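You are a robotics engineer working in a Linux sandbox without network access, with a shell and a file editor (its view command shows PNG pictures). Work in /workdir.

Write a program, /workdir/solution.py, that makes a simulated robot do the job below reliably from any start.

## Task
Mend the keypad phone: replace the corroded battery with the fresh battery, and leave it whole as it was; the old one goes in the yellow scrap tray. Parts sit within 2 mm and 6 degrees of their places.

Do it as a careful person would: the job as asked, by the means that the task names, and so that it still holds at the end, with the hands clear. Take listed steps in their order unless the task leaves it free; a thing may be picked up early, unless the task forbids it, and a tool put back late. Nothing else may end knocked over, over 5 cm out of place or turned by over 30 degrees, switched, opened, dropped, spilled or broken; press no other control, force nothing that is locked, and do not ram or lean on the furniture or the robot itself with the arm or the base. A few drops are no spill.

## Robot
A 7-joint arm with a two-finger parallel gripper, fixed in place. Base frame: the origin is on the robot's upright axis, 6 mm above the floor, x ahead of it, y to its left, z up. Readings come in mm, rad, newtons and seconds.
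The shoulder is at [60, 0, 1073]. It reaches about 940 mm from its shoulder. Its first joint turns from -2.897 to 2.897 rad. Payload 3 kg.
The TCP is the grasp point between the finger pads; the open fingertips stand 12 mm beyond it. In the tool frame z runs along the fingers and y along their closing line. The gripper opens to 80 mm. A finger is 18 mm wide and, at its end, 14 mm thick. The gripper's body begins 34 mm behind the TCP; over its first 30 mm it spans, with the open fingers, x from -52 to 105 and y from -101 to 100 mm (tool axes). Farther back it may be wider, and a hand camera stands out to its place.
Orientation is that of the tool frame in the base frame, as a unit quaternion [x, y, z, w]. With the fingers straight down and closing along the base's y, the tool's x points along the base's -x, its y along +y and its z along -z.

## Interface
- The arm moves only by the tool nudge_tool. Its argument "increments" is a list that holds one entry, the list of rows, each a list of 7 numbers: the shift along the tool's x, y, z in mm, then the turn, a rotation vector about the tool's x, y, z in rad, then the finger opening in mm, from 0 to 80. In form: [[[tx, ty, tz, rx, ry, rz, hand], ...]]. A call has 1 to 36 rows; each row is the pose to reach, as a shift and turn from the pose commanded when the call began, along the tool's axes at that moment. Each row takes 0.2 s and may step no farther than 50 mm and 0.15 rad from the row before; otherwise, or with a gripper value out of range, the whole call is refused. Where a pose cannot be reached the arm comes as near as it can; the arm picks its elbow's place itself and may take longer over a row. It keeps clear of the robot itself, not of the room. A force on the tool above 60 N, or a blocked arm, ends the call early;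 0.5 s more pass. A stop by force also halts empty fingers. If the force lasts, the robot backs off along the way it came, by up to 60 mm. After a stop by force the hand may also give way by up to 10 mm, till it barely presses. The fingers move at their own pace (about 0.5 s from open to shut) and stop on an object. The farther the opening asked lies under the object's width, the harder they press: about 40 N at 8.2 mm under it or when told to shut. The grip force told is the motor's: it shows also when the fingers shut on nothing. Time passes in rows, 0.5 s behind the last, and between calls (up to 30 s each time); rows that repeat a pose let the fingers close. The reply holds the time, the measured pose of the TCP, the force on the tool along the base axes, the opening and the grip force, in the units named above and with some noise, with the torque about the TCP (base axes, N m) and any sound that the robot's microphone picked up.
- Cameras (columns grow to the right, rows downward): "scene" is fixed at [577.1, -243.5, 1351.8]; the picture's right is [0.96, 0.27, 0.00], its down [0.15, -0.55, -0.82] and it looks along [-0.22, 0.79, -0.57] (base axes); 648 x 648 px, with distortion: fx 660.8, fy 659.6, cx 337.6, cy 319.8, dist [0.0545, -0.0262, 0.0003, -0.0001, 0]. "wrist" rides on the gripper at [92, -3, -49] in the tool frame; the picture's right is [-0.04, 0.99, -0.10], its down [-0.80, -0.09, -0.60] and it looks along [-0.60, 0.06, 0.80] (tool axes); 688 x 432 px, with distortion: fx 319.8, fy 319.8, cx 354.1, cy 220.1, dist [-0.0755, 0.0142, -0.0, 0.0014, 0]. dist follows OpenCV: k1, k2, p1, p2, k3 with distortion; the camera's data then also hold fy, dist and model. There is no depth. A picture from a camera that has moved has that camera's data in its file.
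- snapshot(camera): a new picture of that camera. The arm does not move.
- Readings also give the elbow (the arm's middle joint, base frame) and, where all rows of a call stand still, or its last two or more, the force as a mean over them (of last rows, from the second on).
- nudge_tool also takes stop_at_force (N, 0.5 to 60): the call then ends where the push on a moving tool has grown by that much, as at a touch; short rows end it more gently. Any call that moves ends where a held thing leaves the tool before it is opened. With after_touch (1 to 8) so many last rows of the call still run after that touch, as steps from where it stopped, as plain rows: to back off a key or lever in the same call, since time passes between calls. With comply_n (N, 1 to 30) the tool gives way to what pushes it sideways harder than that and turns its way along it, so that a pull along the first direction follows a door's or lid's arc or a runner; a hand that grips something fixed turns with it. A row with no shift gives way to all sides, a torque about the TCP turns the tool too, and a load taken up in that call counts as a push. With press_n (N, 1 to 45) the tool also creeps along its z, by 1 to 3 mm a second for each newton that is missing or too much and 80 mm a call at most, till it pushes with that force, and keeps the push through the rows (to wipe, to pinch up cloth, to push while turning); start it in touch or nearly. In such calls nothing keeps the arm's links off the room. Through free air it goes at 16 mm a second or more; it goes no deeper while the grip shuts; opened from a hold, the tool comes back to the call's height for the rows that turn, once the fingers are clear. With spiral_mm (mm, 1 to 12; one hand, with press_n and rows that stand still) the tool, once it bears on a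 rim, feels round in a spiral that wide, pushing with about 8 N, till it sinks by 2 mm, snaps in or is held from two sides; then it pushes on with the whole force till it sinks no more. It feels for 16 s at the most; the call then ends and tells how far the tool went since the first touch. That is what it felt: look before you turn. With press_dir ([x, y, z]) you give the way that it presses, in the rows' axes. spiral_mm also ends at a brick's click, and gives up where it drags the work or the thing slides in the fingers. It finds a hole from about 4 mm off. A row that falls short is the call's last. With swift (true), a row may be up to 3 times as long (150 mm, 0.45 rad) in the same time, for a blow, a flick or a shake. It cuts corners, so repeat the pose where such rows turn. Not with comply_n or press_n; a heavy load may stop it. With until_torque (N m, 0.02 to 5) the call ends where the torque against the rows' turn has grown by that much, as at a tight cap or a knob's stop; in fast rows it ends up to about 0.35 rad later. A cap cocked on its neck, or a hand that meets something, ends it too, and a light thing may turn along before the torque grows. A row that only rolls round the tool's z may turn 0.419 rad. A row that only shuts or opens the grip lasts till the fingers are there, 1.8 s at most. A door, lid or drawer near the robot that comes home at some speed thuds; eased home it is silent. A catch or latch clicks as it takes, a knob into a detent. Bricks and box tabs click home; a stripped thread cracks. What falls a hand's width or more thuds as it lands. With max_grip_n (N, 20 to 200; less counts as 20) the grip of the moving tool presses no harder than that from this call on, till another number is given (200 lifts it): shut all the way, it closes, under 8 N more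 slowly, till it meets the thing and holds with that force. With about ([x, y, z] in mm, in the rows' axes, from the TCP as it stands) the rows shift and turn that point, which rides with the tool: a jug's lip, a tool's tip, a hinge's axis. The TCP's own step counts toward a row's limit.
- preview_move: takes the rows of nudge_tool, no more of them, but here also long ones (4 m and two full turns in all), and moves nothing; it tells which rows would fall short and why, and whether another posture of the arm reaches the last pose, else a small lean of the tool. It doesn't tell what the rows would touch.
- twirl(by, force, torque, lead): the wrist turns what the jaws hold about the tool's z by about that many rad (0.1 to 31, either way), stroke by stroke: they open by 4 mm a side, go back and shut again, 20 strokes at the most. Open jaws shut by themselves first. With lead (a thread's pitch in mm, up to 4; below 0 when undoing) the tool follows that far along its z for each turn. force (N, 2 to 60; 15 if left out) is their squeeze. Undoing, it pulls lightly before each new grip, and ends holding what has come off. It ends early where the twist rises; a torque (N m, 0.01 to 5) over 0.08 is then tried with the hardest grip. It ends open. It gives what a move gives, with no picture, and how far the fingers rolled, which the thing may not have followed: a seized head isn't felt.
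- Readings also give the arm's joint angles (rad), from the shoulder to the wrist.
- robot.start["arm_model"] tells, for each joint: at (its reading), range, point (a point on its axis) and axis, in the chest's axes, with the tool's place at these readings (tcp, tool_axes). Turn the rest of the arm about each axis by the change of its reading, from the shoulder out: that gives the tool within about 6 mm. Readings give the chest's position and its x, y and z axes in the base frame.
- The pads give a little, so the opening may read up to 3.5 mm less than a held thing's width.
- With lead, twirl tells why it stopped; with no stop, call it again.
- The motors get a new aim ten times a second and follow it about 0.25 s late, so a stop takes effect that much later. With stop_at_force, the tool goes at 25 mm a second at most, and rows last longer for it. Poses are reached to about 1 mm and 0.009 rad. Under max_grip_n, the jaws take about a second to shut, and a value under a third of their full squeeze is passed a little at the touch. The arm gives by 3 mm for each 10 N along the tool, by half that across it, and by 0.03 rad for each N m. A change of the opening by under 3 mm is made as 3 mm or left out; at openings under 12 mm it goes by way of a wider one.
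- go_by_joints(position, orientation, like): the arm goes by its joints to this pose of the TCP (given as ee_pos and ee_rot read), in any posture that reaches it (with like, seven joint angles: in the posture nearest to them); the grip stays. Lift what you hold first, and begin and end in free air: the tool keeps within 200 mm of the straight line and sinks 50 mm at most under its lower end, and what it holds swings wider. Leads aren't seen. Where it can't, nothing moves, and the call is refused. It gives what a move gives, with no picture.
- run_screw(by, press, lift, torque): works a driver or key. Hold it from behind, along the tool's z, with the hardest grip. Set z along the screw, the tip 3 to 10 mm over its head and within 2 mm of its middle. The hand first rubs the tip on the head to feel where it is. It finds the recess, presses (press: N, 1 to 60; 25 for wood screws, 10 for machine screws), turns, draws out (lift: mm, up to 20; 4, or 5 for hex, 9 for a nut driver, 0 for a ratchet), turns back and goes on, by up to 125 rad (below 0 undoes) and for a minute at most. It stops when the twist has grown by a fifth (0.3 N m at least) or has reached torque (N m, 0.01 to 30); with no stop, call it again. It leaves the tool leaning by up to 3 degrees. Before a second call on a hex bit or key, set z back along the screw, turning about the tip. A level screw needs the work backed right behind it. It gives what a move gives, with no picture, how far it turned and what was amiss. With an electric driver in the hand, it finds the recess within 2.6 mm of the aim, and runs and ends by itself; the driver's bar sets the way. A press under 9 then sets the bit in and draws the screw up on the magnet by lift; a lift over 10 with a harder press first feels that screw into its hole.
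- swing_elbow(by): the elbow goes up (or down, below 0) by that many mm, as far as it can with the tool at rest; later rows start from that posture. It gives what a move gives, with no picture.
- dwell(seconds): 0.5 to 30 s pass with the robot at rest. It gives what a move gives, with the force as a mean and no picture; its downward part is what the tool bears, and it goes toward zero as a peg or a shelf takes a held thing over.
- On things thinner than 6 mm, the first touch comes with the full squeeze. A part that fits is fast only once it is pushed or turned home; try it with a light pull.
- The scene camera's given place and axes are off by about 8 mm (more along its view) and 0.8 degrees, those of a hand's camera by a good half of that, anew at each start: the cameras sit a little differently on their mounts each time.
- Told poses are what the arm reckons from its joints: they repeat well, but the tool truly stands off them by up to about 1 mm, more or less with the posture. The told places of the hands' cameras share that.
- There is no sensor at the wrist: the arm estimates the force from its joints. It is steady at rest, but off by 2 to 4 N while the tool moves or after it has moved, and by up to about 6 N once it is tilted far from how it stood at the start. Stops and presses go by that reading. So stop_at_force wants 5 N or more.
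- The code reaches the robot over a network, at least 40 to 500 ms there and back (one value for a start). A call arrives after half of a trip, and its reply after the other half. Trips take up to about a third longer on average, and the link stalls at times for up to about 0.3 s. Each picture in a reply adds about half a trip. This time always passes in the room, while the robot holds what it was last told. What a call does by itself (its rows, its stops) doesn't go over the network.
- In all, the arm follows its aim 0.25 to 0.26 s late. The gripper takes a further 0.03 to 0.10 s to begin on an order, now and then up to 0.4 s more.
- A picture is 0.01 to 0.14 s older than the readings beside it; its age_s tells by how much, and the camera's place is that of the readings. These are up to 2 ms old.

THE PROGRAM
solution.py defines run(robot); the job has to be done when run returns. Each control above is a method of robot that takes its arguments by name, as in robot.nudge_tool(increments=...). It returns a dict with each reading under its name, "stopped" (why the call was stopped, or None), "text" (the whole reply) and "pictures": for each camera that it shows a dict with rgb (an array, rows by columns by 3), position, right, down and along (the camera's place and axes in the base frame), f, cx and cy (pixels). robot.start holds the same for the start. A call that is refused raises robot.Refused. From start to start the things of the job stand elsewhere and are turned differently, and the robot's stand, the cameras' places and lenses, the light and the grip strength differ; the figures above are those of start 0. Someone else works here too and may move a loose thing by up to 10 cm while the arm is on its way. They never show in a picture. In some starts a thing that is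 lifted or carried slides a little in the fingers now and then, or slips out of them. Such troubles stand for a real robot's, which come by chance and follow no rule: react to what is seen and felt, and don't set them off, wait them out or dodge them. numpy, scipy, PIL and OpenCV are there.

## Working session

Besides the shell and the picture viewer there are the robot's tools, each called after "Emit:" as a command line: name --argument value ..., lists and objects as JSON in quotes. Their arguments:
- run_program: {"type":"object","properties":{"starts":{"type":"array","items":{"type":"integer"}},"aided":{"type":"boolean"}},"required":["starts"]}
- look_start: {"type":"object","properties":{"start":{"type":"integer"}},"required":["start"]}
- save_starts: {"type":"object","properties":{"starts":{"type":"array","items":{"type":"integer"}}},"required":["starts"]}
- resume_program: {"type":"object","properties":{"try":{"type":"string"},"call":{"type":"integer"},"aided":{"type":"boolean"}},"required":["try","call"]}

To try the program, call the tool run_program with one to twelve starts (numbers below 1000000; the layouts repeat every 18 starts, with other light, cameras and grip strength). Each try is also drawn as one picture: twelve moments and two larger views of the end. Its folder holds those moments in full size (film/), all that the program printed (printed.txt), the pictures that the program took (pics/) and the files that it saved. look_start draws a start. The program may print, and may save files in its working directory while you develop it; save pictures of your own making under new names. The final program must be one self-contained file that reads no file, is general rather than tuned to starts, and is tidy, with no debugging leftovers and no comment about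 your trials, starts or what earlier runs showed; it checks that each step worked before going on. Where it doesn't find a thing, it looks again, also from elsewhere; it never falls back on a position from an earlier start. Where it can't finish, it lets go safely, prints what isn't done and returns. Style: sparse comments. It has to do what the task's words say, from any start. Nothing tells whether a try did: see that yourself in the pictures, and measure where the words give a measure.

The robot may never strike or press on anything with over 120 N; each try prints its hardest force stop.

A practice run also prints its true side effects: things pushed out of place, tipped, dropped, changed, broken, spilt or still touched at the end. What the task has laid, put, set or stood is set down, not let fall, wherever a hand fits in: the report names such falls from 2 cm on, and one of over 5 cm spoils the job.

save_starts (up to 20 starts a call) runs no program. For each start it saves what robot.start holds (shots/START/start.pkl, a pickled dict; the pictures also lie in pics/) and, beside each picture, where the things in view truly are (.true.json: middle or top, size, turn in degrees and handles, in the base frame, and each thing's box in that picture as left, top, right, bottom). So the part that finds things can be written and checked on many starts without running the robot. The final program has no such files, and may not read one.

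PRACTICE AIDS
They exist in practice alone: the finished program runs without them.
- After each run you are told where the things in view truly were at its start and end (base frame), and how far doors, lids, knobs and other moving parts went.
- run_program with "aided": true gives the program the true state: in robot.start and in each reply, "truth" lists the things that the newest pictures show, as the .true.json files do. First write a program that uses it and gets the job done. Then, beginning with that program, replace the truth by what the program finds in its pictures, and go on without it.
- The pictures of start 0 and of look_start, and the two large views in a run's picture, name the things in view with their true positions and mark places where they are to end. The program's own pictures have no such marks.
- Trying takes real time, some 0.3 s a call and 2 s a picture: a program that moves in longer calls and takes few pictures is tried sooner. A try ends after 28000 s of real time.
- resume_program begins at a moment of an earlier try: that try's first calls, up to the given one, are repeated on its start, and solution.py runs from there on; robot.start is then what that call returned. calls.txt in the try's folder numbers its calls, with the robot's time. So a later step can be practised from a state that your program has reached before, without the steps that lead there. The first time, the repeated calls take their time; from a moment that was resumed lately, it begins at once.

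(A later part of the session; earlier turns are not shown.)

```bash
mkdir -p /workdir/dev; cd /workdir; cat > dev/base.py <<'EOF'
import numpy as np, cv2, pickle
from scipy.spatial.transform import Rotation as Rot

def down(yaw, pitch=0.0, roll=0.0):
    """tool z down; the tool's -x (the way the camera looks) along yaw"""
    R0 = np.diag([-1.0, 1.0, -1.0])
    return Rot.from_euler('z', yaw).as_matrix() @ Rot.from_euler('y', pitch).as_matrix() @ Rot.from_euler('x', roll).as_matrix() @ R0

class Arm:
    def __init__(s, robot):
        s.r = robot; s.last = robot.start
        s.sync(); s.grip = float(min(80, robot.start['gripper_width']))
    def sync(s):
        s.p = np.array(s.last['ee_pos'], float); s.R = Rot.from_quat(s.last['ee_rot']).as_matrix()
    @property
    def pos(s): return np.array(s.last['ee_pos'], float)
    def path(s, poses, **kw):
        rows = []
        for p, R, g in poses:
            rows.append([*map(float, s.R.T @ (p - s.p)), *map(float, Rot.from_matrix(s.R.T @ R).as_rotvec()), float(g)])
        s.last = s.r.nudge_tool(increments=[rows], **kw)
        s.p, s.R, s.grip = np.array(poses[-1][0], float), poses[-1][1], poses[-1][2]
        print('>>', np.round(s.p,1), s.grip, kw, '|', ' ; '.join(l for l in s.last['text'].split('\n') if not l.startswith(('chest','elbow','pictures'))))
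        if s.last['stopped']: s.sync()
        return s.last
    def move(s, p=None, R=None, g=None, step=40.0, hold=0, **kw):
        p = s.p if p is None else np.array(p, float); R = s.R if R is None else R; g = s.grip if g is None else g
        rv = Rot.from_matrix(s.R.T @ R).as_rotvec()
        n = max(1, int(np.ceil(max(np.linalg.norm(p - s.p) / step, np.linalg.norm(rv) / 0.13))))
        poses = [(s.p + (p - s.p) * k / n, s.R @ Rot.from_rotvec(rv * k / n).as_matrix(), g) for k in range(1, n + 1)]
        poses += [poses[-1]] * hold
        for i in range(0, len(poses), 36):
            r = s.path(poses[i:i + 36], **kw)
            if r['stopped']: break
        return r
    def snap(s, cam='wrist'):
        r = s.r.snapshot(camera=cam)
        if 'truth' in r: show(r)
        return r
def things(r):
    t = r['truth']
    if isinstance(t, dict): t = t.get('things', t)
    return {x['name']: x for x in t}
def show(r):
    for n, x in things(r).items():
        if any(k in n for k in ('battery','phone','scrap')): print('     T', n, {k: v for k, v in x.items() if k not in ('name','box')})
def cam_in_tool(r):
    c = r['pictures']['wrist']; R = Rot.from_quat(r['ee_rot']).as_matrix()
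    return R.T @ (c['position'] - np.array(r['ee_pos'])), R.T @ np.array(c['along'])
EOF
cat > dev/e1.py <<'EOF'
def run(robot):
    print(robot.start['truth'])
    a = Arm(robot); T = things(robot.start)
    cp, ca = cam_in_tool(robot.start)
    ph = T['red keypad phone']; c = np.array(ph['centre']); yaw = np.radians(ph['yaw'])
    def view(t, R, d):
        a.move(np.array(t) - R @ (cp + ca * d), R); a.snap()
    n = np.array([-np.sin(yaw), np.cos(yaw), 0]); u = np.array([np.cos(yaw), np.sin(yaw), 0])
    L = np.array(T['leaflet']['centre']); ly = np.radians(T['leaflet']['yaw']); ln = np.array([-np.sin(ly), np.cos(ly), 0]); lu = np.array([np.cos(ly), np.sin(ly), 0])
    a.move(a.p, down(ly+np.pi/2))
    view(L - 30*ln, down(ly+np.pi/2, -0.3), 260)
    view(L + [0,0,40] + 70*lu - 20*ln, down(ly+np.pi/2, -0.3), 170)
    view(L + [0,0,-50] - 100*lu - 60*ln, down(ly+np.pi/2, -0.1), 180)
    a.move(c + [0,0,200] - 80*n, down(yaw+np.pi/2))
    view(c, down(yaw+np.pi/2), 140)
    a.move(c + [0,0,150] - 40*n, down(yaw+np.pi/2))
    a.move(c + [0,0,150] - 40*n, down(yaw))
    view(c, down(yaw), 150)
    view(c, down(yaw, 0.6), 150)
    a.snap('scene')
    b = np.array(T['fresh battery']['centre'])
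    view(b, down(yaw+0.8), 150)
EOF
cat dev/base.py dev/e1.py > solution.py
```

```text
(no output)
```

Emit:
run_program --starts '[3]' --aided true

```text
start 3: the program ran to its end; ended at 26 s after 19 calls; force stops 0; side effects: none; picture: runs/003_start3/film.png
truly, at the start (base frame, mm): fresh battery middle [53.0, 694.0, 763.0], turned 100.0 degrees; red keypad phone middle [217.0, 635.0, 770.0], turned -44.0 degrees; battery cover middle [207.0, 644.0, 773.0], turned -44.0 degrees; scrap top [348.0, 461.0, 750.0], turned -57.0 degrees; yellow scrap tray middle [348.0, 461.0, 759.0], turned -57.0 degrees; battery rest middle [50.0, 699.0, 753.0], turned -83.0 degrees; leaflet middle [297.0, 795.0, 879.0], turned -39.0 degrees
truly, at the end (base frame, mm): fresh battery middle [53.0, 694.0, 763.0], turned 100.0 degrees; red keypad phone middle [217.0, 635.0, 770.0], turned -44.0 degrees; battery cover middle [207.0, 644.0, 773.0], turned -44.0 degrees; scrap top [348.0, 461.0, 750.0], turned -57.0 degrees; battery rest middle [50.0, 699.0, 753.0], turned -83.0 degrees; leaflet middle [297.0, 795.0, 879.0], turned -39.0 degrees; yellow scrap tray middle [348.0, 461.0, 759.0], turned -57.0 degrees
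53.0, 694.0, 763.0], 'size': [49.0, 31.0, 5.0], 'yaw': 100.0, 'tilt': 0, 'foot_top_z': [761.0, 766.0]}
     T red keypad phone {'centre': [217.0, 635.0, 770.0], 'size': [104.0, 44.0, 13.0], 'yaw': -44.0, 'tilt': 0, 'foot_top_z': [763.0, 776.0]}
     T battery cover {'centre': [207.0, 644.0, 773.0], 'size': [76.0, 44.0, 7.0], 'yaw': -44.0, 'tilt': 0, 'foot_top_z': [770.0, 776.0]}
     T scrap {'top': [348.0, 461.0, 750.0], 'size': [122.0, 93.0], 'yaw': -57.0}
     T yellow scrap tray {'centre': [348.0, 461.0, 759.0], 'size': [128.0, 99.0, 25.0], 'yaw': -57.0, 'tilt': 0, 'foot_top_z': [746.0, 771.0]}
     T battery rest {'centre': [50.0, 699.0, 753.0], 'size': [91.0, 74.0, 14.0], 'yaw': -83.0, 'tilt': 0, 'foot_top_z': [746.0, 761.0]}
     T red keypad phone {'centre': [217.0, 635.0, 770.0], 'size': [104.0, 44.0, 13.0], 'yaw': -44.0, 'tilt': 0, 'foot_top_z': [763.0, 776.0]}
     T battery cover {'centre': [207.0, 644.0, 773.0], 'size': [76.0, 44.0, 7.0], 'yaw': -44.0, 'tilt': 0, 'foot_top_z': [770.0, 776.0]}
     T scrap {'top': [348.0, 461.0, 750.0], 'size': [122.0, 93.0], 'yaw': -57.0}
     T yellow scrap tray {'centre': [348.0, 461.0, 759.0], 'size': [128.0, 99.0, 25.0], 'yaw': -57.0, 'tilt': 0, 'foot_top_z': [746.0, 771.0]}
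     T battery rest {'centre': [50.0, 699.0, 753.0], 'size': [91.0, 74.0, 14.0], 'yaw': -83.0, 'tilt': 0, 'foot_top_z': [746.0, 761.0]}
>> [ 50.2 684.8 842.8] 80.0 {} | time: 25.5 ; ee_pos: [50.2, 684.9, 843.0] ; ee_rot: [-0.016, 1.0, 0.002, 0.0] ; wrist_force: [-0.1, 0.8, 0.0] ; ft_torque: [-0.13, 0.07, -0.17] ; gripper_width: 80.0 ; grasp_force: 0.1 ; joint angles: [1.592, 0.696, -0.009, 1.66, 0.007, 0.784, 1.548] ; joints allow a turn about the tool's z of: [0.873, -5.76]
     T fresh battery {'centre': [53.0, 694.0, 763.0], 'size': [49.0, 31.0, 5.0], 'yaw': 100.0, 'tilt': 0, 'foot_top_z': [761.0, 766.0]}
     T red keypad phone {'centre': [217.0, 635.0, 770.0], 'size': [104.0, 44.0, 13.0], 'yaw': -44.0, 'tilt': 0, 'foot_top_z': [763.0, 776.0]}
     T battery cover {'centre': [207.0, 644.0, 773.0], 'size': [76.0, 44.0, 7.0], 'yaw': -44.0, 'tilt': 0, 'foot_top_z': [770.0, 776.0]}
     T scrap {'top': [348.0, 461.0, 750.0], 'size': [122.0, 93.0], 'yaw': -57.0}
     T battery rest {'centre': [50.0, 699.0, 753.0], 'size': [91.0, 74.0, 14.0], 'yaw': -83.0, 'tilt': 0, 'foot_top_z': [746.0, 761.0]}
     T yellow scrap tray {'centre': [348.0, 461.0, 759.0], 'size': [128.0, 99.0, 25.0], 'yaw': -57.0, 'tilt': 0, 'foot_top_z': [746.0, 771.0]}
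```

```bash
cd /workdir/runs/003_start3; ls . pics; head -c 1500 printed.txt; grep '>>' printed.txt; cat calls.txt; cat > /workdir/dev/mont.py <<'EOF'
import sys, cv2, numpy as np
out=sys.argv[1]; cols=int(sys.argv[2]); sc=float(sys.argv[3]); fs=sys.argv[4:]
ims=[]
for f in fs:
    crop=None
    if '@' in f: f,c=f.split('@'); crop=list(map(int,c.split(',')))
    im=cv2.imread(f)
    if crop: im=im[crop[1]:crop[3],crop[0]:crop[2]]
    im=cv2.resize(im,None,fx=sc,fy=sc,interpolation=cv2.INTER_CUBIC if sc>1 else cv2.INTER_AREA)
    cv2.putText(im,'/'.join(f.split('/')[-3:]).replace('pics/',''),(4,14),0,0.5,(0,255,255),1)
    ims.append(im)
h=max(i.shape[0] for i in ims); w=max(i.shape[1] for i in ims)
rows=(len(ims)+cols-1)//cols
M=np.zeros((rows*h,cols*w,3),np.uint8)
for k,i in enumerate(ims): M[k//cols*h:k//cols*h+i.shape[0],k%cols*w:k%cols*w+i.shape[1]]=i
cv2.imwrite(out,M)
EOF
python3 /workdir/dev/mont.py /workdir/pics/m.png 2 1.4 $(ls pics/*wrist.png | sed -n 2,5p);  python3 /workdir/dev/mont.py /workdir/pics/m2.png 2 1.4 $(ls pics/*wrist.png | sed -n 6,9p)
```

```text
.:
calls.txt
film
film.png
pics
printed.txt
solution.py

pics:
000_scene.json
000_scene.png
000_wrist.json
000_wrist.png
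003_wrist.json
003_wrist.png
006_wrist.json
006_wrist.png
008_wrist.json
008_wrist.png
012_wrist.json
012_wrist.png
017_wrist.json
017_wrist.png
019_wrist.json
019_wrist.png
020_scene.json
020_scene.png
022_wrist.json
022_wrist.png
[{'name': 'fresh battery', 'centre': [53.0, 694.0, 763.0], 'size': [49.0, 31.0, 5.0], 'yaw': 100.0, 'tilt': 0, 'foot_top_z': [761.0, 766.0]}, {'name': 'red keypad phone', 'centre': [217.0, 635.0, 770.0], 'size': [104.0, 44.0, 13.0], 'yaw': -44.0, 'tilt': 0, 'foot_top_z': [763.0, 776.0]}, {'name': 'battery cover', 'centre': [207.0, 644.0, 773.0], 'size': [76.0, 44.0, 7.0], 'yaw': -44.0, 'tilt': 0, 'foot_top_z': [770.0, 776.0]}, {'name': 'scrap', 'top': [348.0, 461.0, 750.0], 'size': [122.0, 93.0], 'yaw': -57.0}, {'name': 'yellow scrap tray', 'centre': [348.0, 461.0, 759.0], 'size': [128.0, 99.0, 25.0], 'yaw': -57.0, 'tilt': 0, 'foot_top_z': [746.0, 771.0]}, {'name': 'battery rest', 'centre': [50.0, 699.0, 753.0], 'size': [91.0, 74.0, 14.0], 'yaw': -83.0, 'tilt': 0, 'foot_top_z': [746.0, 761.0]}, {'name': 'leaflet', 'centre': [297.0, 795.0, 879.0], 'size': [420.0, 193.0, 265.0], 'yaw': -39.0, 'tilt': 0, 'foot_top_z': [746.0, 1012.0]}]
>> [ 164.9  519.8 1030.6] 80.0 {} | time: 2.0 ; ee_pos: [164.7, 519.6, 1030.3] ; ee_rot: [-0.433, 0.901, 0.0, -0.001] ; wrist_force: [0.9, -0.1, 1.2] ; ft_torque: [0.03, 0.15, -0.06] ; gripper_width: 80.0 ; grasp_force: 0.0 ; joint angles: [1.347, -0.007, 0.024, 2.189, 0.003, 0.962, 0.473] ; joints allow a turn about the tool's z of: [1.571, -4.014]
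>> [ 217.1  675.6 1022.2] 80.0 {} | time: 3.9 ; ee_pos: [217.2, 675.4, 1022.4] ; ee_rot: [-0.427, 0.892, 0.065, 0.136] ; wrist_force: [0.9, 0.2, 0.3] ; ft_torque: [-0.09, 0.18, 0.04] ; gripper_width: 8>> [ 164.9  519.8 1030.6] 80.0 {} | time: 2.0 ; ee_pos: [164.7, 519.6, 1030.3] ; ee_rot: [-0.433, 0.901, 0.0, -0.001] ; wrist_force: [0.9, -0.1, 1.2] ; ft_torque: [0.03, 0.15, -0.06] ; gripper_width: 80.0 ; grasp_force: 0.0 ; joint angles: [1.347, -0.007, 0.024, 2.189, 0.003, 0.962, 0.473] ; joints allow a turn about the tool's z of: [1.571, -4.014]
>> [ 217.1  675.6 1022.2] 80.0 {} | time: 3.9 ; ee_pos: [217.2, 675.4, 1022.4] ; ee_rot: [-0.427, 0.892, 0.065, 0.136] ; wrist_force: [0.9, 0.2, 0.3] ; ft_torque: [-0.09, 0.18, 0.04] ; gripper_width: 80.0 ; grasp_force: 0.0 ; joint angles: [1.391, 0.358, -0.031, 1.794, -0.188, 0.728, 0.597] ; joints allow a turn about the tool's z of: [1.571, -4.538]
>> [ 319.9  696.3 1006.7] 80.0 {} | time: 6.4 ; ee_pos: [319.2, 696.6, 1007.1] ; ee_rot: [-0.426, 0.892, 0.065, 0.136] ; wrist_force: [1.4, 2.0, 0.8] ; ft_torque: [-0.33, 0.16, 0.03] ; gripper_width: 80.0 ; grasp_force: 0.1 ; joint angles: [1.253, 0.52, -0.028, 1.588, -0.126, 0.75, 0.419] ; joints allow a turn about the tool's z of: [2.094, -4.363]
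>> [170.3 781.2 931. ] 80.0 {} | time: 8.4 ; ee_pos: [169.5, 781.7, 932.1] ; ee_rot: [-0.431, 0.901, 0.021, 0.047] ; wrist_force: [0.2, 0.7, 0.4] ; ft_torque: [-0.14, 0.05, -0.07] ; gripper_width: 80.0 ; grasp_force: 0.0 ; joint angles: [1.414, 0.895, 0.047, 1.08, -0.103, 1.08, 0.593] ; joints allow a turn about the tool's z of: [1.571, -4.538]
>> [161.4 577.5 970. ] 80.0 {} | time: 11.5 ; ee_pos: [161.7, 577.9, 969.6] ; ee_rot: [-0.392, 0.92, 0.001, 0.0] ; wrist_force: [0.7, 0.0, 0.2] ; ft_torque: [0.0, 0.17, -0.03] ; gripper_width: 80.0 ; grasp_force: 0.1 ; joint angles: [1.354, 0.23, 0.044, 2.044, -0.012, 0.867, 0.599] ; joints allow a turn about the tool's z of: [1.571, -4.363]
>> [225.1 630.7 841.6] 80.0 {} | time: 13.8 ; ee_pos: [225.4, 631.3, 841.6] ; ee_rot: [-0.392, 0.92, 0.0, 0.001] ; wrist_force: [0.5, 0.2, 0.5] ; ft_torque: [-0.14, 0.02, -0.05] ; gripper_width: 80.0 ; grasp_force: 0.0 ; joint angles: [1.312, 0.614, 0.002, 1.808, 0.0, 0.717, 0.51] ; joints allow a turn about the tool's z of: [2.094, -4.712]
>> [189.2 606.2 920. ] 80.0 {} | time: 15.5 ; ee_pos: [189.3, 606.4, 920.3] ; ee_rot: [-0.391, 0.92, 0.0, 0.001] ; wrist_force: [-0.3, -0.2, -0.2] ; ft_torque: [0.0, 0.01, -0.03] ; gripper_width: 80.0 ; grasp_force: 0.1 ; joint angles: [1.342, 0.393, 0.019, 1.943, -0.01, 0.805, 0.562] ; joints allow a turn about the tool's z of: [1.92, -4.712]
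>> [189.2 606.2 920. ] 80.0 {} | time: 18.8 ; ee_pos: [189.2, 606.1, 920.2] ; ee_rot: [0.376, 0.927, 0.0, -0.001] ; wrist_force: [0.2, -0.4, -0.5] ; ft_torque: [0.04, 0.08, -0.11] ; gripper_width: 80.0 ; grasp_force: 0.2 ; joint angles: [1.571, 0.401, -0.223, 1.941, 0.122, 0.81, 2.053] ; joints allow a turn about the tool's z of: [0.349, -6.283]
>> [208.4 630.6 849.8] 80.0 {} | time: 20.1 ; ee_pos: [208.5, 630.4, 850.3] ; ee_rot: [0.375, 0.927, 0.0, -0.001] ; wrist_force: [1.4, -0.1, 0.4] ; ft_torque: [0.01, 0.15, -0.01] ; gripper_width: 80.0 ; grasp_force: 0.0 ; joint angles: [1.517, 0.597, -0.192, 1.829, 0.162, 0.731, 2.005] ; joints allow a turn about the tool's z of: [0.524, -6.283]
>> [241.2 598.9 837.7] 80.0 {} | time: 22.3 ; ee_pos: [241.7, 599.1, 837.9] ; ee_rot: [0.357, 0.886, 0.109, -0.274] ; wrist_force: [0.0, 0.4, 2.0] ; ft_torque: [-0.17, -0.02, -0.01] ; gripper_width: 80.0 ; grasp_force: 0.1 ; joint angles: [0.946, 0.559, 0.278, 2.011, 0.885, 0.541, 1.169] ; joints allow a turn about the tool's z of: [1.047, -6.109]
>> [ 50.2 684.8 842.8] 80.0 {} | time: 25.5 ; ee_pos: [50.2, 684.9, 843.0] ; ee_rot: [-0.016, 1.0, 0.002, 0.0] ; wrist_force: [-0.1, 0.8, 0.0] ; ft_torque: [-0.13, 0.07, -0.17] ; gripper_width: 80.0 ; grasp_force: 0.1 ; joint angles: [1.592, 0.696, -0.009, 1.66, 0.007, 0.784, 1.548] ; joints allow a turn about the tool's z of: [0.873, -5.76]
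1 2.0 s nudge_tool
2 3.9 s nudge_tool
3 4.2 s snapshot
4 6.4 s nudge_tool
5 6.6 s snapshot
6 8.4 s nudge_tool
7 8.7 s snapshot
8 11.5 s nudge_tool
9 13.8 s nudge_tool
10 14.0 s snapshot
11 15.5 s nudge_tool
12 18.8 s nudge_tool
13 20.1 s nudge_tool
14 20.3 s snapshot
15 22.3 s nudge_tool
16 22.6 s snapshot
17 22.9 s snapshot
18 25.5 s nudge_tool
19 25.8 s snapshot
```

View /workdir/pics/m.png

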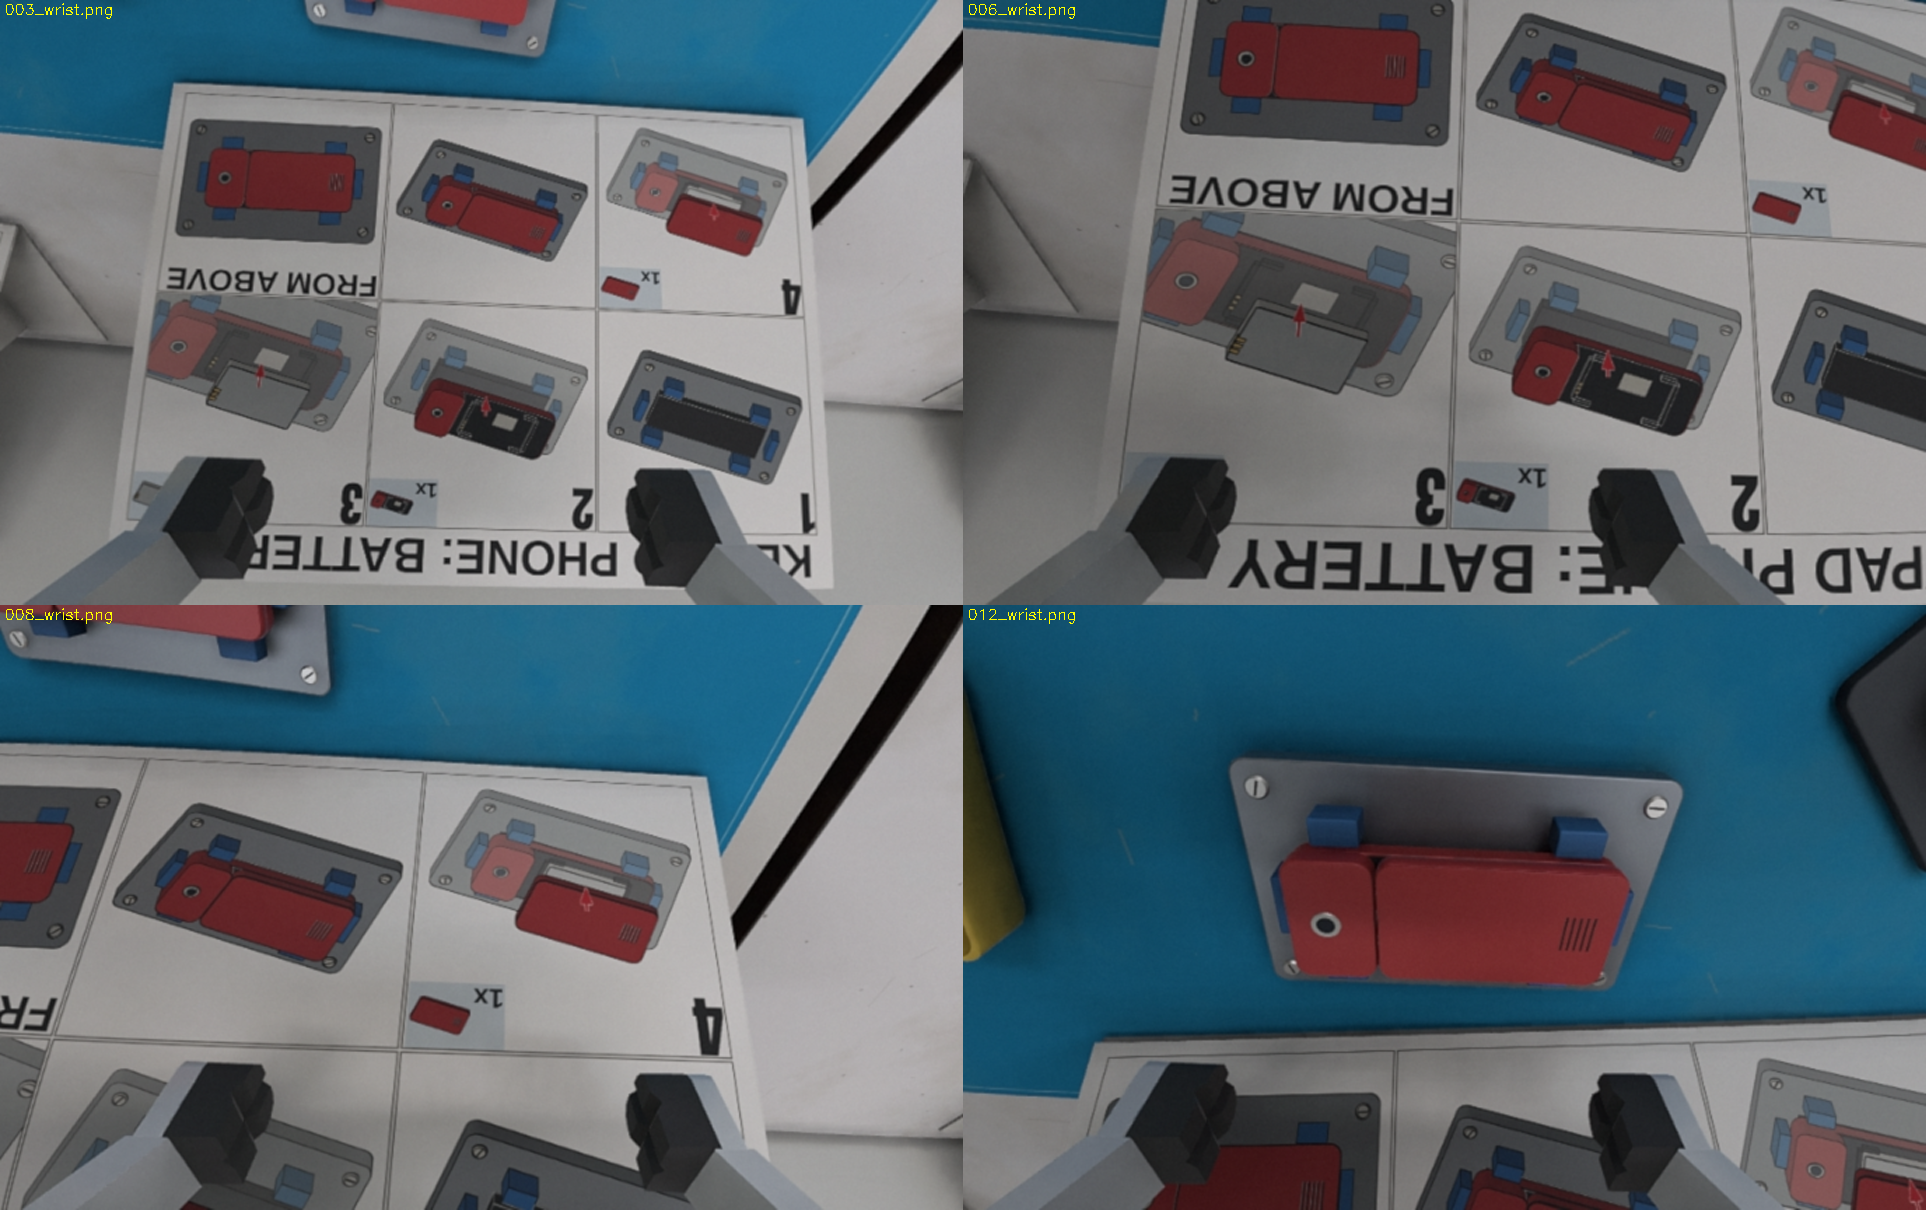

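View /workdir/pics/m2.png

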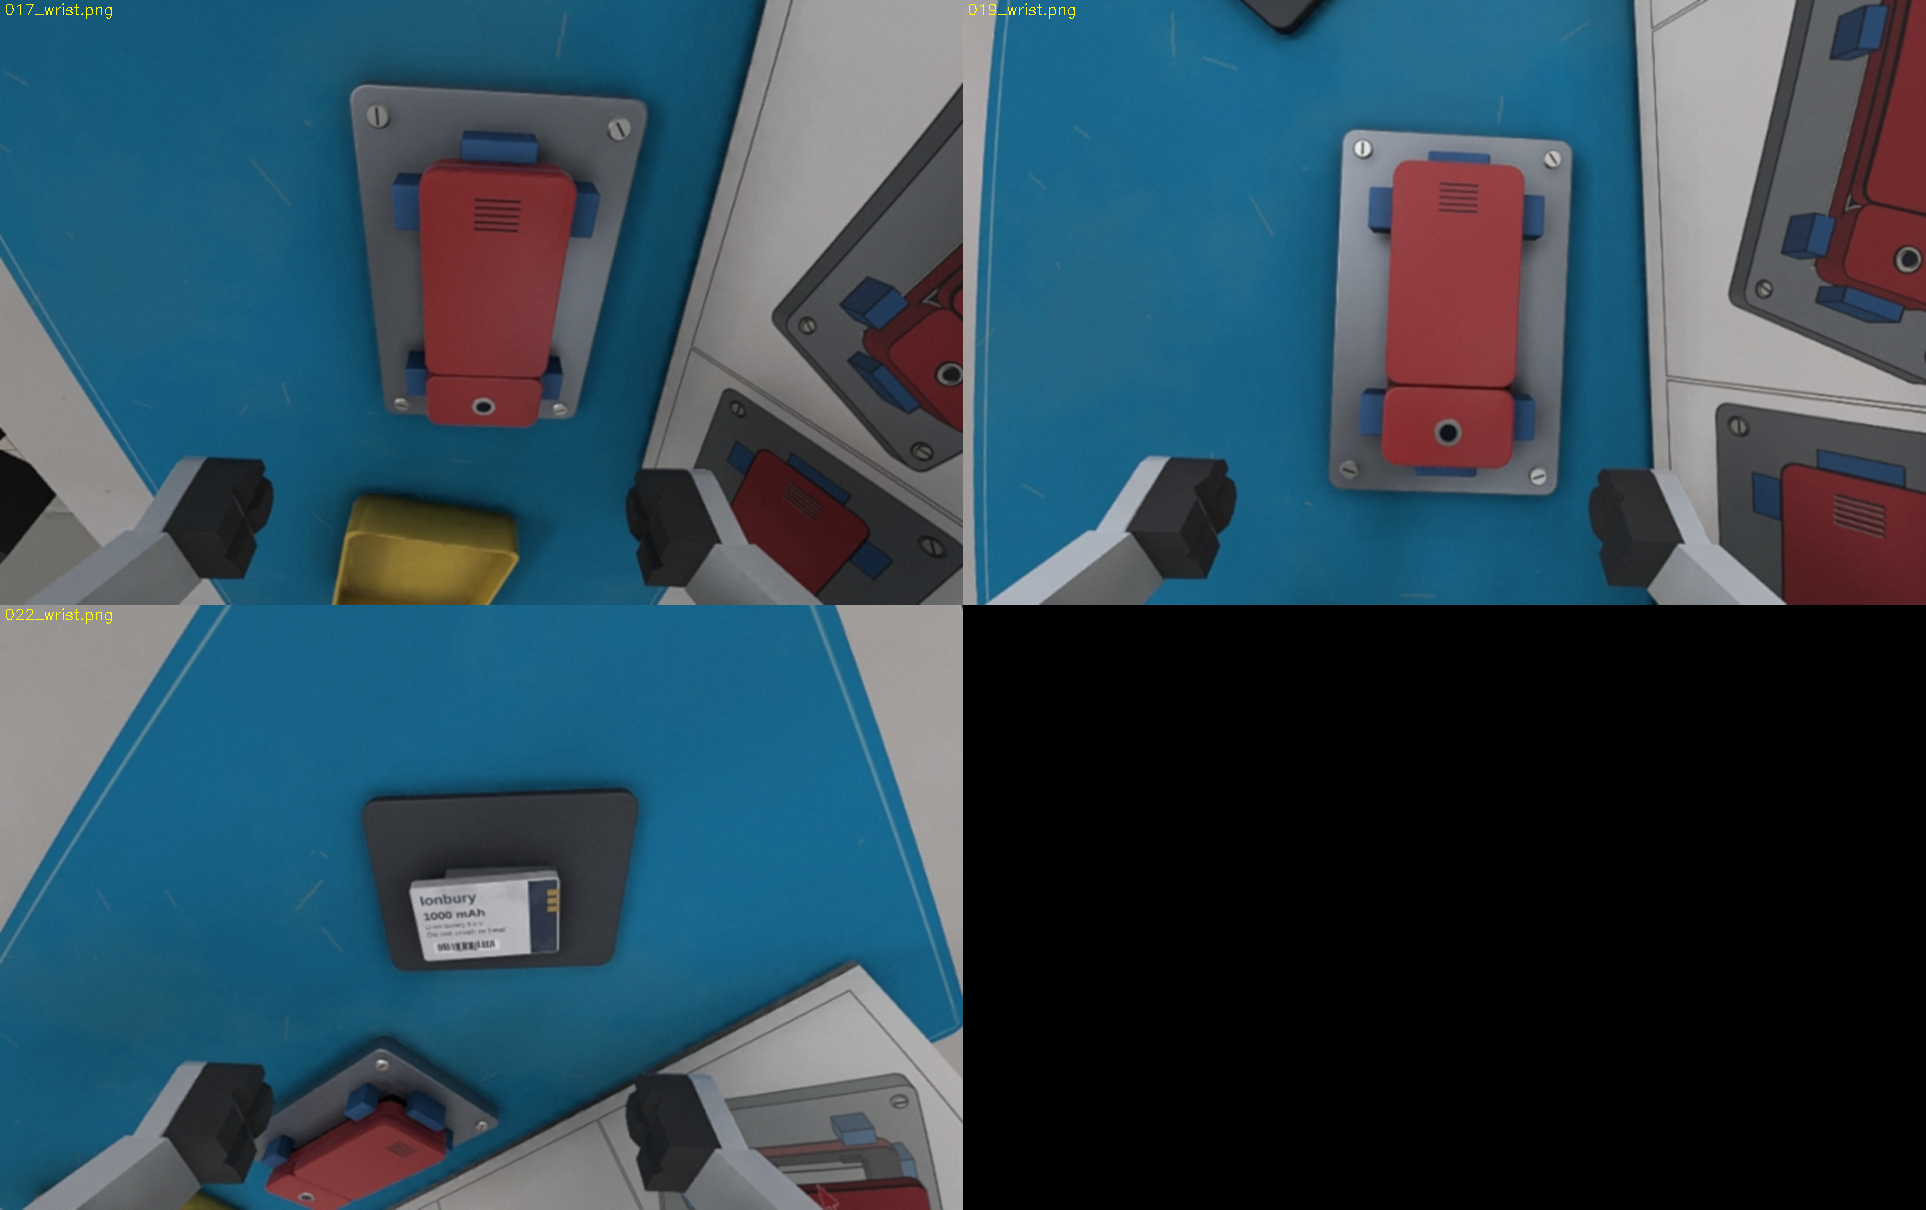

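```bash
cd /workdir; sed -i "s/('chest','elbow','pictures')/('chest','elbow','pictures','joint','ee_rot')/; s/if any(k in n for k in ('battery','phone','scrap'))/if any(k in n for k in ('battery','phone')) and 'rest' not in n/" dev/base.py; cat > dev/e2.py <<'EOF'
def run(robot):
    a = Arm(robot); T = things(robot.start)
    cp, ca = cam_in_tool(robot.start)
    ph = T['red keypad phone']; c = np.array(ph['centre']); yaw = np.radians(ph['yaw'])
    cv = T['battery cover']; cc = np.array(cv['centre']); top = cv['foot_top_z'][1]
    def view(t, R, d):
        a.move(np.array(t) - R @ (cp + ca * d), R, hold=2); a.snap()
    n = np.array([-np.sin(yaw), np.cos(yaw), 0]); u = np.array([np.cos(yaw), np.sin(yaw), 0])
    a.move(cc + [0,0,120] - 30*n, down(yaw), g=20)
    a.move([cc[0], cc[1], top+20], hold=2)
    a.move([cc[0], cc[1], top+6], step=1, stop_at_force=6)
    print(a.last['text'])
    print(robot.dwell(seconds=0.5)['text'])
    a.move([cc[0], cc[1], top+25], hold=1)
    a.move(g=60, hold=2)
    a.move([cc[0], cc[1], top+12-4.5], step=5, stop_at_force=8)
    a.snap()
    a.move(g=0, hold=3, max_grip_n=40)
    a.snap()
    for k in range(6):
        a.move(a.p+[0,0,2], hold=2)
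    a.snap()
    a.move(a.p+[0,0,40], hold=2)
    a.snap(); a.snap('scene')
EOF
cat dev/base.py dev/e2.py > solution.py
```

```text
(no output)
```

Emit:
run_program --starts '[3]' --aided true

```text
start 3: the program ran to its end; ended at 25 s after 20 calls; force stops 0; side effects: bc cover is still touched; picture: runs/004_start3/film.png
truly, at the start (base frame, mm): fresh battery middle [53.0, 694.0, 763.0], turned 100.0 degrees; red keypad phone middle [217.0, 635.0, 770.0], turned -44.0 degrees; battery cover middle [207.0, 644.0, 773.0], turned -44.0 degrees; scrap top [348.0, 461.0, 750.0], turned -57.0 degrees; yellow scrap tray middle [348.0, 461.0, 759.0], turned -57.0 degrees; battery rest middle [50.0, 699.0, 753.0], turned -83.0 degrees; leaflet middle [297.0, 795.0, 879.0], turned -39.0 degrees
truly, at the end (base frame, mm): fresh battery middle [53.0, 694.0, 763.0], turned 100.0 degrees; red keypad phone middle [217.0, 635.0, 770.0], turned -44.0 degrees; battery cover middle [207.0, 644.0, 825.0], turned -44.0 degrees; corroded battery middle [209.0, 642.0, 772.0], turned -44.0 degrees; scrap top [348.0, 461.0, 750.0], turned -57.0 degrees; leaflet middle [297.0, 795.0, 879.0], turned -39.0 degrees; battery rest middle [50.0, 699.0, 753.0], turned -83.0 degrees; yellow scrap tray middle [348.0, 461.0, 759.0], turned -57.0 degrees
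 -0.8, 0.9] ; mean force: [-1.0, -0.69, 0.93] ; ft_torque: [0.04, -0.04, -0.1] ; gripper_width: 43.4 ; grasp_force: 35.5
>> [207.  644.  791.5] 0 {} | time: 20.3 ; ee_pos: [207.2, 644.1, 791.3] ; wrist_force: [0.0, -0.6, 1.7] ; mean force: [-0.04, -0.56, 1.67] ; ft_torque: [0.04, 0.06, -0.1] ; gripper_width: 43.4 ; grasp_force: 34.8
>> [207.  644.  793.5] 0 {} | time: 21.6 ; ee_pos: [207.0, 644.3, 793.4] ; wrist_force: [0.2, -0.2, 0.4] ; mean force: [0.2, -0.18, 0.49] ; ft_torque: [-0.05, 0.03, -0.09] ; gripper_width: 43.4 ; grasp_force: 35.4
>> [207.  644.  795.5] 0 {} | time: 23.0 ; ee_pos: [207.1, 643.9, 795.0] ; wrist_force: [0.8, 0.2, 0.8] ; mean force: [0.74, 0.08, 0.9] ; ft_torque: [-0.1, 0.1, -0.05] ; gripper_width: 43.4 ; grasp_force: 35.2
     T fresh battery {'centre': [53.0, 694.0, 763.0], 'size': [49.0, 31.0, 5.0], 'yaw': 100.0, 'tilt': 0, 'foot_top_z': [761.0, 766.0]}
     T red keypad phone {'centre': [217.0, 635.0, 770.0], 'size': [104.0, 44.0, 13.0], 'yaw': -44.0, 'tilt': 0, 'foot_top_z': [763.0, 776.0]}
     T battery cover {'centre': [207.0, 644.0, 785.0], 'size': [76.0, 44.0, 7.0], 'yaw': -44.0, 'tilt': 0, 'foot_top_z': [782.0, 788.0]}
>> [207.  644.  835.5] 0 {} | time: 24.7 ; ee_pos: [206.9, 644.4, 835.1] ; wrist_force: [0.8, -0.2, -0.7] ; mean force: [0.56, -0.26, 0.26] ; ft_torque: [-0.04, 0.12, -0.01] ; gripper_width: 43.4 ; grasp_force: 35.2
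     T fresh battery {'centre': [53.0, 694.0, 763.0], 'size': [49.0, 31.0, 5.0], 'yaw': 100.0, 'tilt': 0, 'foot_top_z': [761.0, 766.0]}
     T red keypad phone {'centre': [217.0, 635.0, 770.0], 'size': [104.0, 44.0, 13.0], 'yaw': -44.0, 'tilt': 0, 'foot_top_z': [763.0, 776.0]}
     T battery cover {'centre': [207.0, 644.0, 825.0], 'size': [76.0, 44.0, 7.0], 'yaw': -44.0, 'tilt': 0, 'foot_top_z': [822.0, 828.0]}
     T corroded battery {'centre': [209.0, 642.0, 772.0], 'size': [49.0, 31.0, 5.0], 'yaw': -44.0, 'tilt': 0, 'foot_top_z': [769.0, 775.0]}
     T fresh battery {'centre': [53.0, 694.0, 763.0], 'size': [49.0, 31.0, 5.0], 'yaw': 100.0, 'tilt': 0, 'foot_top_z': [761.0, 766.0]}
     T red keypad phone {'centre': [217.0, 635.0, 770.0], 'size': [104.0, 44.0, 13.0], 'yaw': -44.0, 'tilt': 0, 'foot_top_z': [763.0, 776.0]}
     T battery cover {'centre': [207.0, 644.0, 825.0], 'size': [76.0, 44.0, 7.0], 'yaw': -44.0, 'tilt': 0, 'foot_top_z': [821.0, 828.0]}
     T corroded battery {'centre': [209.0, 642.0, 772.0], 'size': [49.0, 31.0, 5.0], 'yaw': -44.0, 'tilt': 0, 'foot_top_z': [769.0, 775.0]}
```

```bash
cd /workdir/runs/004_start3; grep -v '   T ' printed.txt | cut -c1-330; python3 /workdir/dev/mont.py /workdir/pics/m.png 2 1.4 $(ls pics/*wrist.png | sed -n 2,5p)
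```

```text
>> [186.2 622.4 893. ] 20 {} | time: 2.0 ; ee_pos: [185.8, 622.8, 892.8] ; wrist_force: [0.5, 0.1, 1.3] ; ft_torque: [0.0, 0.12, -0.06] ; gripper_width: 19.5 ; grasp_force: 0.2
>> [207. 644. 796.] 20 {} | time: 3.7 ; ee_pos: [207.5, 643.9, 796.0] ; wrist_force: [1.4, -0.4, 1.0] ; mean force: [1.29, -0.01, 0.32] ; ft_torque: [0.04, 0.15, -0.1] ; gripper_width: 19.5 ; grasp_force: 0.0
>> [207. 644. 782.] 20 {'stop_at_force': 6} | time: 6.7 ; ee_pos: [207.2, 643.8, 789.4] ; wrist_force: [1.5, 0.3, 1.0] ; ft_torque: [-0.04, 0.18, -0.01] ; gripper_width: 19.5 ; grasp_force: 0.1 ; stopped in row 11: the force on the tool changed by as much as was asked; the commanded pose now lies on the row's line, as far along 
time: 6.7
ee_pos: [207.2, 643.8, 789.4]
ee_rot: [0.376, 0.926, -0.002, -0.001]
wrist_force: [1.5, 0.3, 1.0]
ft_torque: [-0.04, 0.18, -0.01]
gripper_width: 19.5
grasp_force: 0.1
joint angles: [1.587, 0.763, -0.26, 1.74, 0.288, 0.679, 1.939]
elbow: [77.0, 276.0, 1246.9]
joints allow a turn about the tool's z of: [0.524, -6.283]
chest position: [0.0, 0.0, 1073.0]
chest axes: [[1.0, 0.0, 0.0], [0.0, 1.0, 0.0], [0.0, 0.0, 1.0]]
stopped in row 11: the force on the tool changed by as much as was asked; the commanded pose now lies on the row's line, as far along as the tool got
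time: 7.9
ee_pos: [207.2, 643.9, 789.4]
ee_rot: [0.376, 0.926, -0.002, -0.001]
wrist_force: [1.5, 0.5, 0.8]
mean force: [1.48, 0.44, 0.83]
ft_torque: [-0.04, 0.16, 0.0]
gripper_width: 19.5
grasp_force: 0.1
joint angles: [1.587, 0.763, -0.26, 1.74, 0.288, 0.679, 1.939]
elbow: [77.0, 276.0, 1246.9]
chest position: [0.0, 0.0, 1073.0]
chest axes: [[1.0, 0.0, 0.0], [0.0, 1.0, 0.0], [0.0, 0.0, 1.0]]
>> [207. 644. 801.] 20 {} | time: 9.1 ; ee_pos: [207.1, 643.6, 800.3] ; wrist_force: [1.4, 0.4, -0.1] ; ft_torque: [-0.09, 0.24, -0.09] ; gripper_width: 19.5 ; grasp_force: 0.1
>> [207. 644. 801.] 60 {} | time: 10.6 ; ee_pos: [207.1, 643.6, 800.3] ; wrist_force: [1.4, 0.4, -0.1] ; mean force: [1.4, 0.32, -0.22] ; ft_torque: [-0.1, 0.24, -0.09] ; gripper_width: 59.5 ; grasp_force: 0.1
>> [207.  644.  783.5] 60 {'stop_at_force': 8} | time: 12.1 ; ee_pos: [206.8, 644.4, 782.6] ; wrist_force: [0.2, 1.2, 1.1] ; ft_torque: [-0.17, 0.07, -0.07] ; gripper_width: 59.5 ; grasp_force: 0.0
>> [207.  644.  783.5] 0 {'max_grip_n': 40} | time: 14.6 ; ee_pos: [206.9, 644.4, 782.9] ; wrist_force: [0.1, 0.9, 1.1] ; mean force: [0.06, 1.02, 1.06] ; ft_torque: [-0.16, 0.01, -0.06] ; gripper_width: 43.4 ; grasp_force: 34.8
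>> [207.  644.  785.5] 0 {} | time: 16.3 ; ee_pos: [206.9, 644.4, 783.0] ; wrist_force: [0.2, 1.6, -4.3] ; mean force: [0.36, 2.03, -3.89] ; ft_torque: [-0.13, 0.0, -0.06] ; gripper_width: 43.4 ; grasp_force: 35.6
>> [207.  644.  787.5] 0 {} | time: 17.6 ; ee_pos: [207.1, 644.1, 787.3] ; wrist_force: [0.3, 0.1, 0.5] ; mean force: [0.34, 0.11, 0.38] ; ft_torque: [-0.09, 0.08, -0.11] ; gripper_width: 43.4 ; grasp_force: 34.9 ; heard: pop
>> [207.  644.  789.5] 0 {} | time: 19.0 ; ee_pos: [207.1, 644.1, 789.2] ; wrist_force: [-1.1, -0.8, 0.9] ; mean force: [-1.0, -0.69, 0.93] ; ft_torque: [0.04, -0.04, -0.1] ; gripper_width: 43.4 ; grasp_force: 35.5
>> [207.  644.  791.5] 0 {} | time: 20.3 ; ee_pos: [207.2, 644.1, 791.3] ; wrist_force: [0.0, -0.6, 1.7] ; mean force: [-0.04, -0.56, 1.67] ; ft_torque: [0.04, 0.06, -0.1] ; gripper_width: 43.4 ; grasp_force: 34.8
>> [207.  644.  793.5] 0 {} | time: 21.6 ; ee_pos: [207.0, 644.3, 793.4] ; wrist_force: [0.2, -0.2, 0.4] ; mean force: [0.2, -0.18, 0.49] ; ft_torque: [-0.05, 0.03, -0.09] ; gripper_width: 43.4 ; grasp_force: 35.4
>> [207.  644.  795.5] 0 {} | time: 23.0 ; ee_pos: [207.1, 643.9, 795.0] ; wrist_force: [0.8, 0.2, 0.8] ; mean force: [0.74, 0.08, 0.9] ; ft_torque: [-0.1, 0.1, -0.05] ; gripper_width: 43.4 ; grasp_force: 35.2
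>> [207.  644.  835.5] 0 {} | time: 24.7 ; ee_pos: [206.9, 644.4, 835.1] ; wrist_force: [0.8, -0.2, -0.7] ; mean force: [0.56, -0.26, 0.26] ; ft_torque: [-0.04, 0.12, -0.01] ; gripper_width: 43.4 ; grasp_force: 35.2
```

View /workdir/pics/m.png

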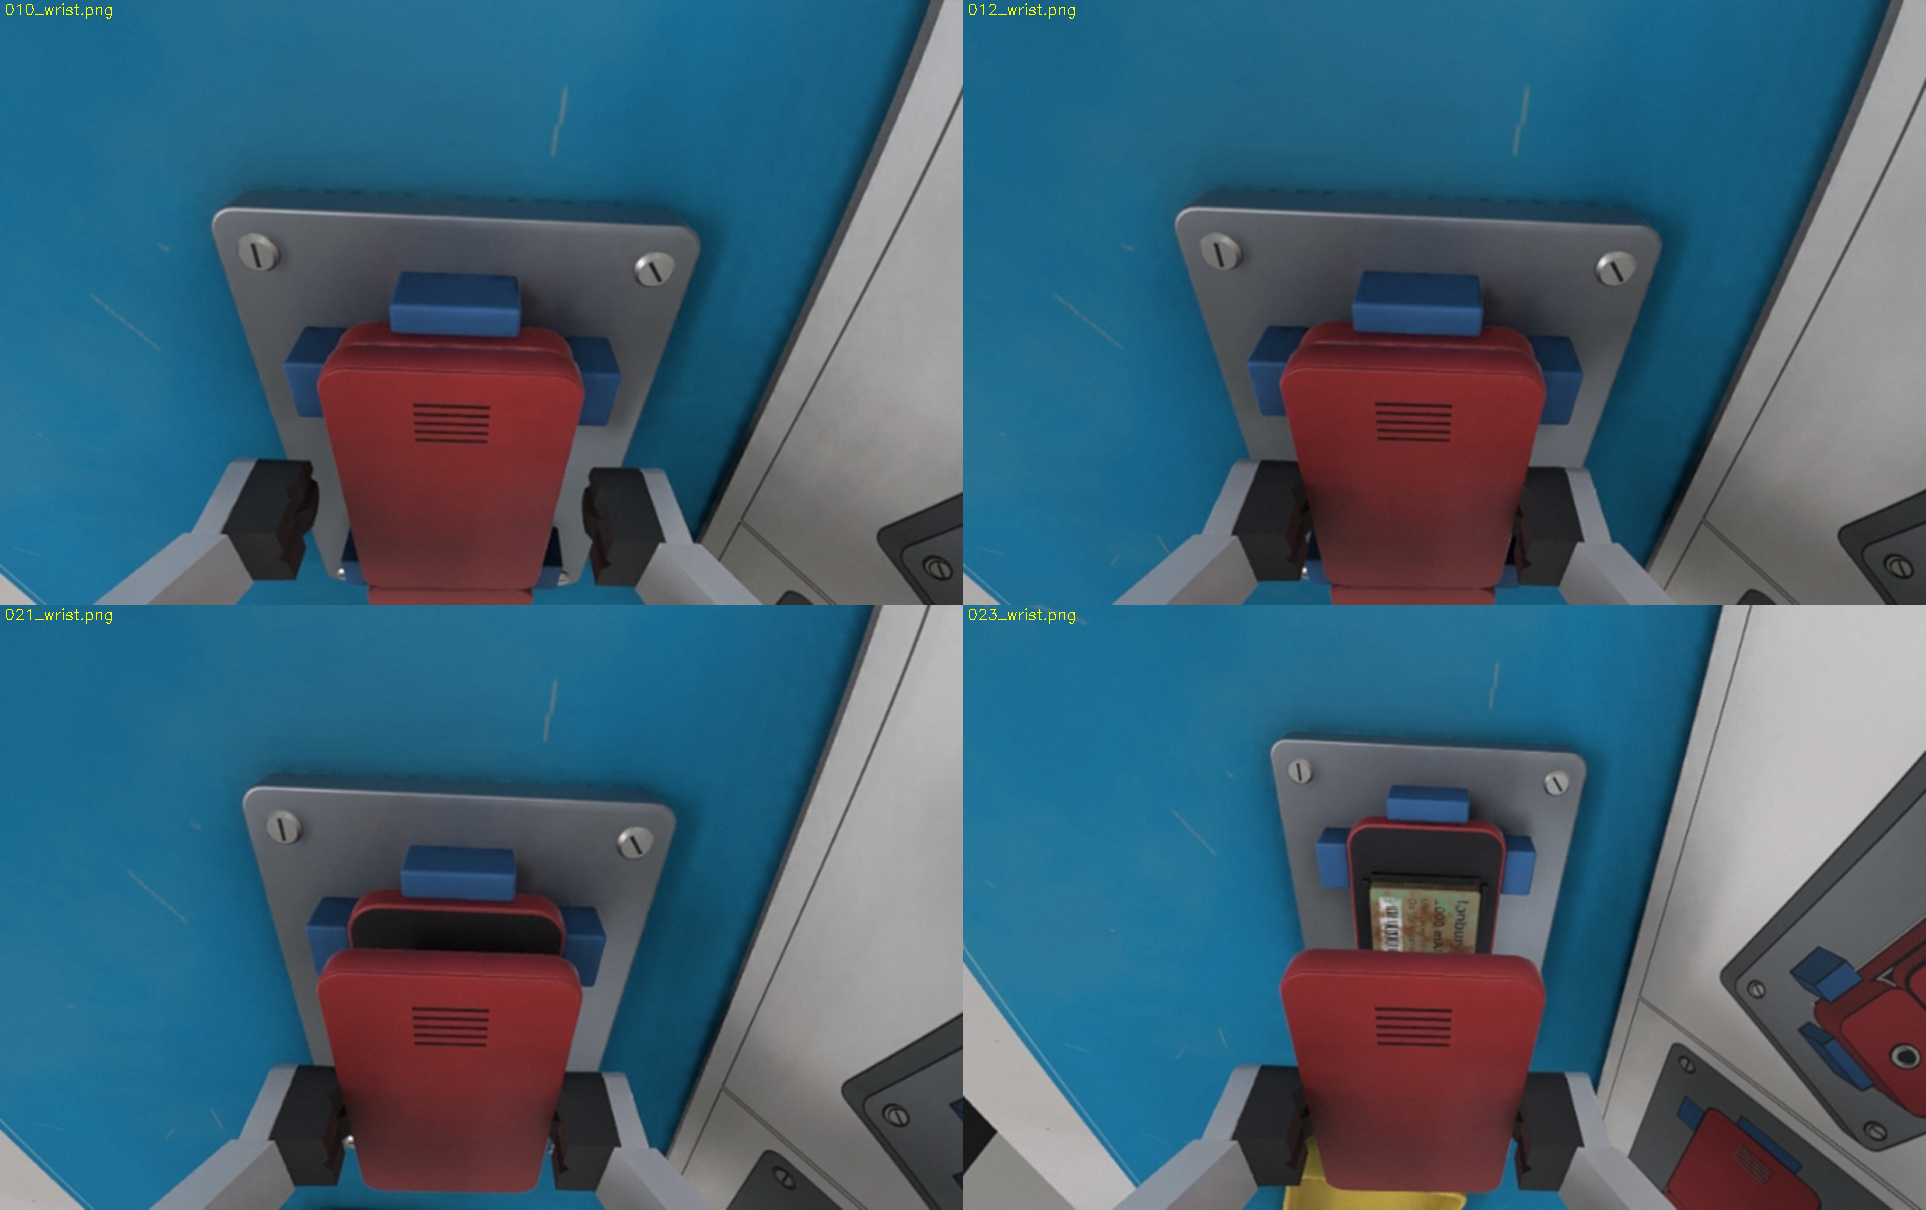

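```bash
cd /workdir; sed -i "s/def show(r):/def show(r):\n    print('     T', ' | '.join(f\"{n[:8]} {x['centre']} y{x['yaw']} t{x['tilt']} {x['foot_top_z']}\" for n,x in things(r).items() if ('battery' in n or 'phone' in n) and 'rest' not in n)); return/" dev/base.py; cat > dev/e3.py <<'EOF'
def run(robot):
    a = Arm(robot); a.grip = 0; r=a.snap(); T = things(r)
    cp, ca = cam_in_tool(r)
    ph = T['red keypad phone']; c = np.array(ph['centre']); yaw = np.radians(ph['yaw'])
    def view(t, R, d):
        a.move(np.array(t) - R @ (cp + ca * d), R, hold=2); a.snap()
    n = np.array([-np.sin(yaw), np.cos(yaw), 0]); u = np.array([np.cos(yaw), np.sin(yaw), 0])
    park = np.array([207,644,0]) - 100*n
    a.move(park + [0,0,835], down(yaw))
    a.move(park + [0,0,746+13+8], hold=1)
    a.move(park + [0,0,746+13-5], step=1.5, stop_at_force=6)
    a.move(g=60, hold=2); a.snap()
    a.move(park + [0,0,835], g=80); a.snap()
    b = np.array(T['corroded battery']['centre'])
    view(b, down(yaw, 0.6), 130)
    view(b, down(yaw), 110)
    a.move([b[0], b[1], 800], down(yaw), g=42, hold=2)
    a.move([b[0], b[1], 778], step=1.5, stop_at_force=6); a.snap()
    a.move(a.pos+[0,0,0.5], hold=1)
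    a.move(g=0, hold=3, max_grip_n=40)
    a.snap()
    for k in range(4):
        a.move(a.p+[0,0,2], hold=2)
    a.move(a.p+[0,0,50], hold=2); a.snap()
    t = np.array(T['scrap']['top'])
    a.move([t[0], t[1], a.p[2]])
    a.move([t[0], t[1], t[2]+20], hold=1)
    a.move([t[0], t[1], t[2]+5], step=1.5, stop_at_force=6)
    a.move(g=45, hold=2); a.snap()
    a.move([t[0], t[1], 850]); a.snap()
    a.move(g=80)
    view(b, down(yaw, 0.6), 130)
    view(b, down(yaw), 110)
    view(b, down(yaw+np.pi/2), 110)
EOF
cat dev/base.py dev/e3.py > solution.py
```

```text
(no output)
```

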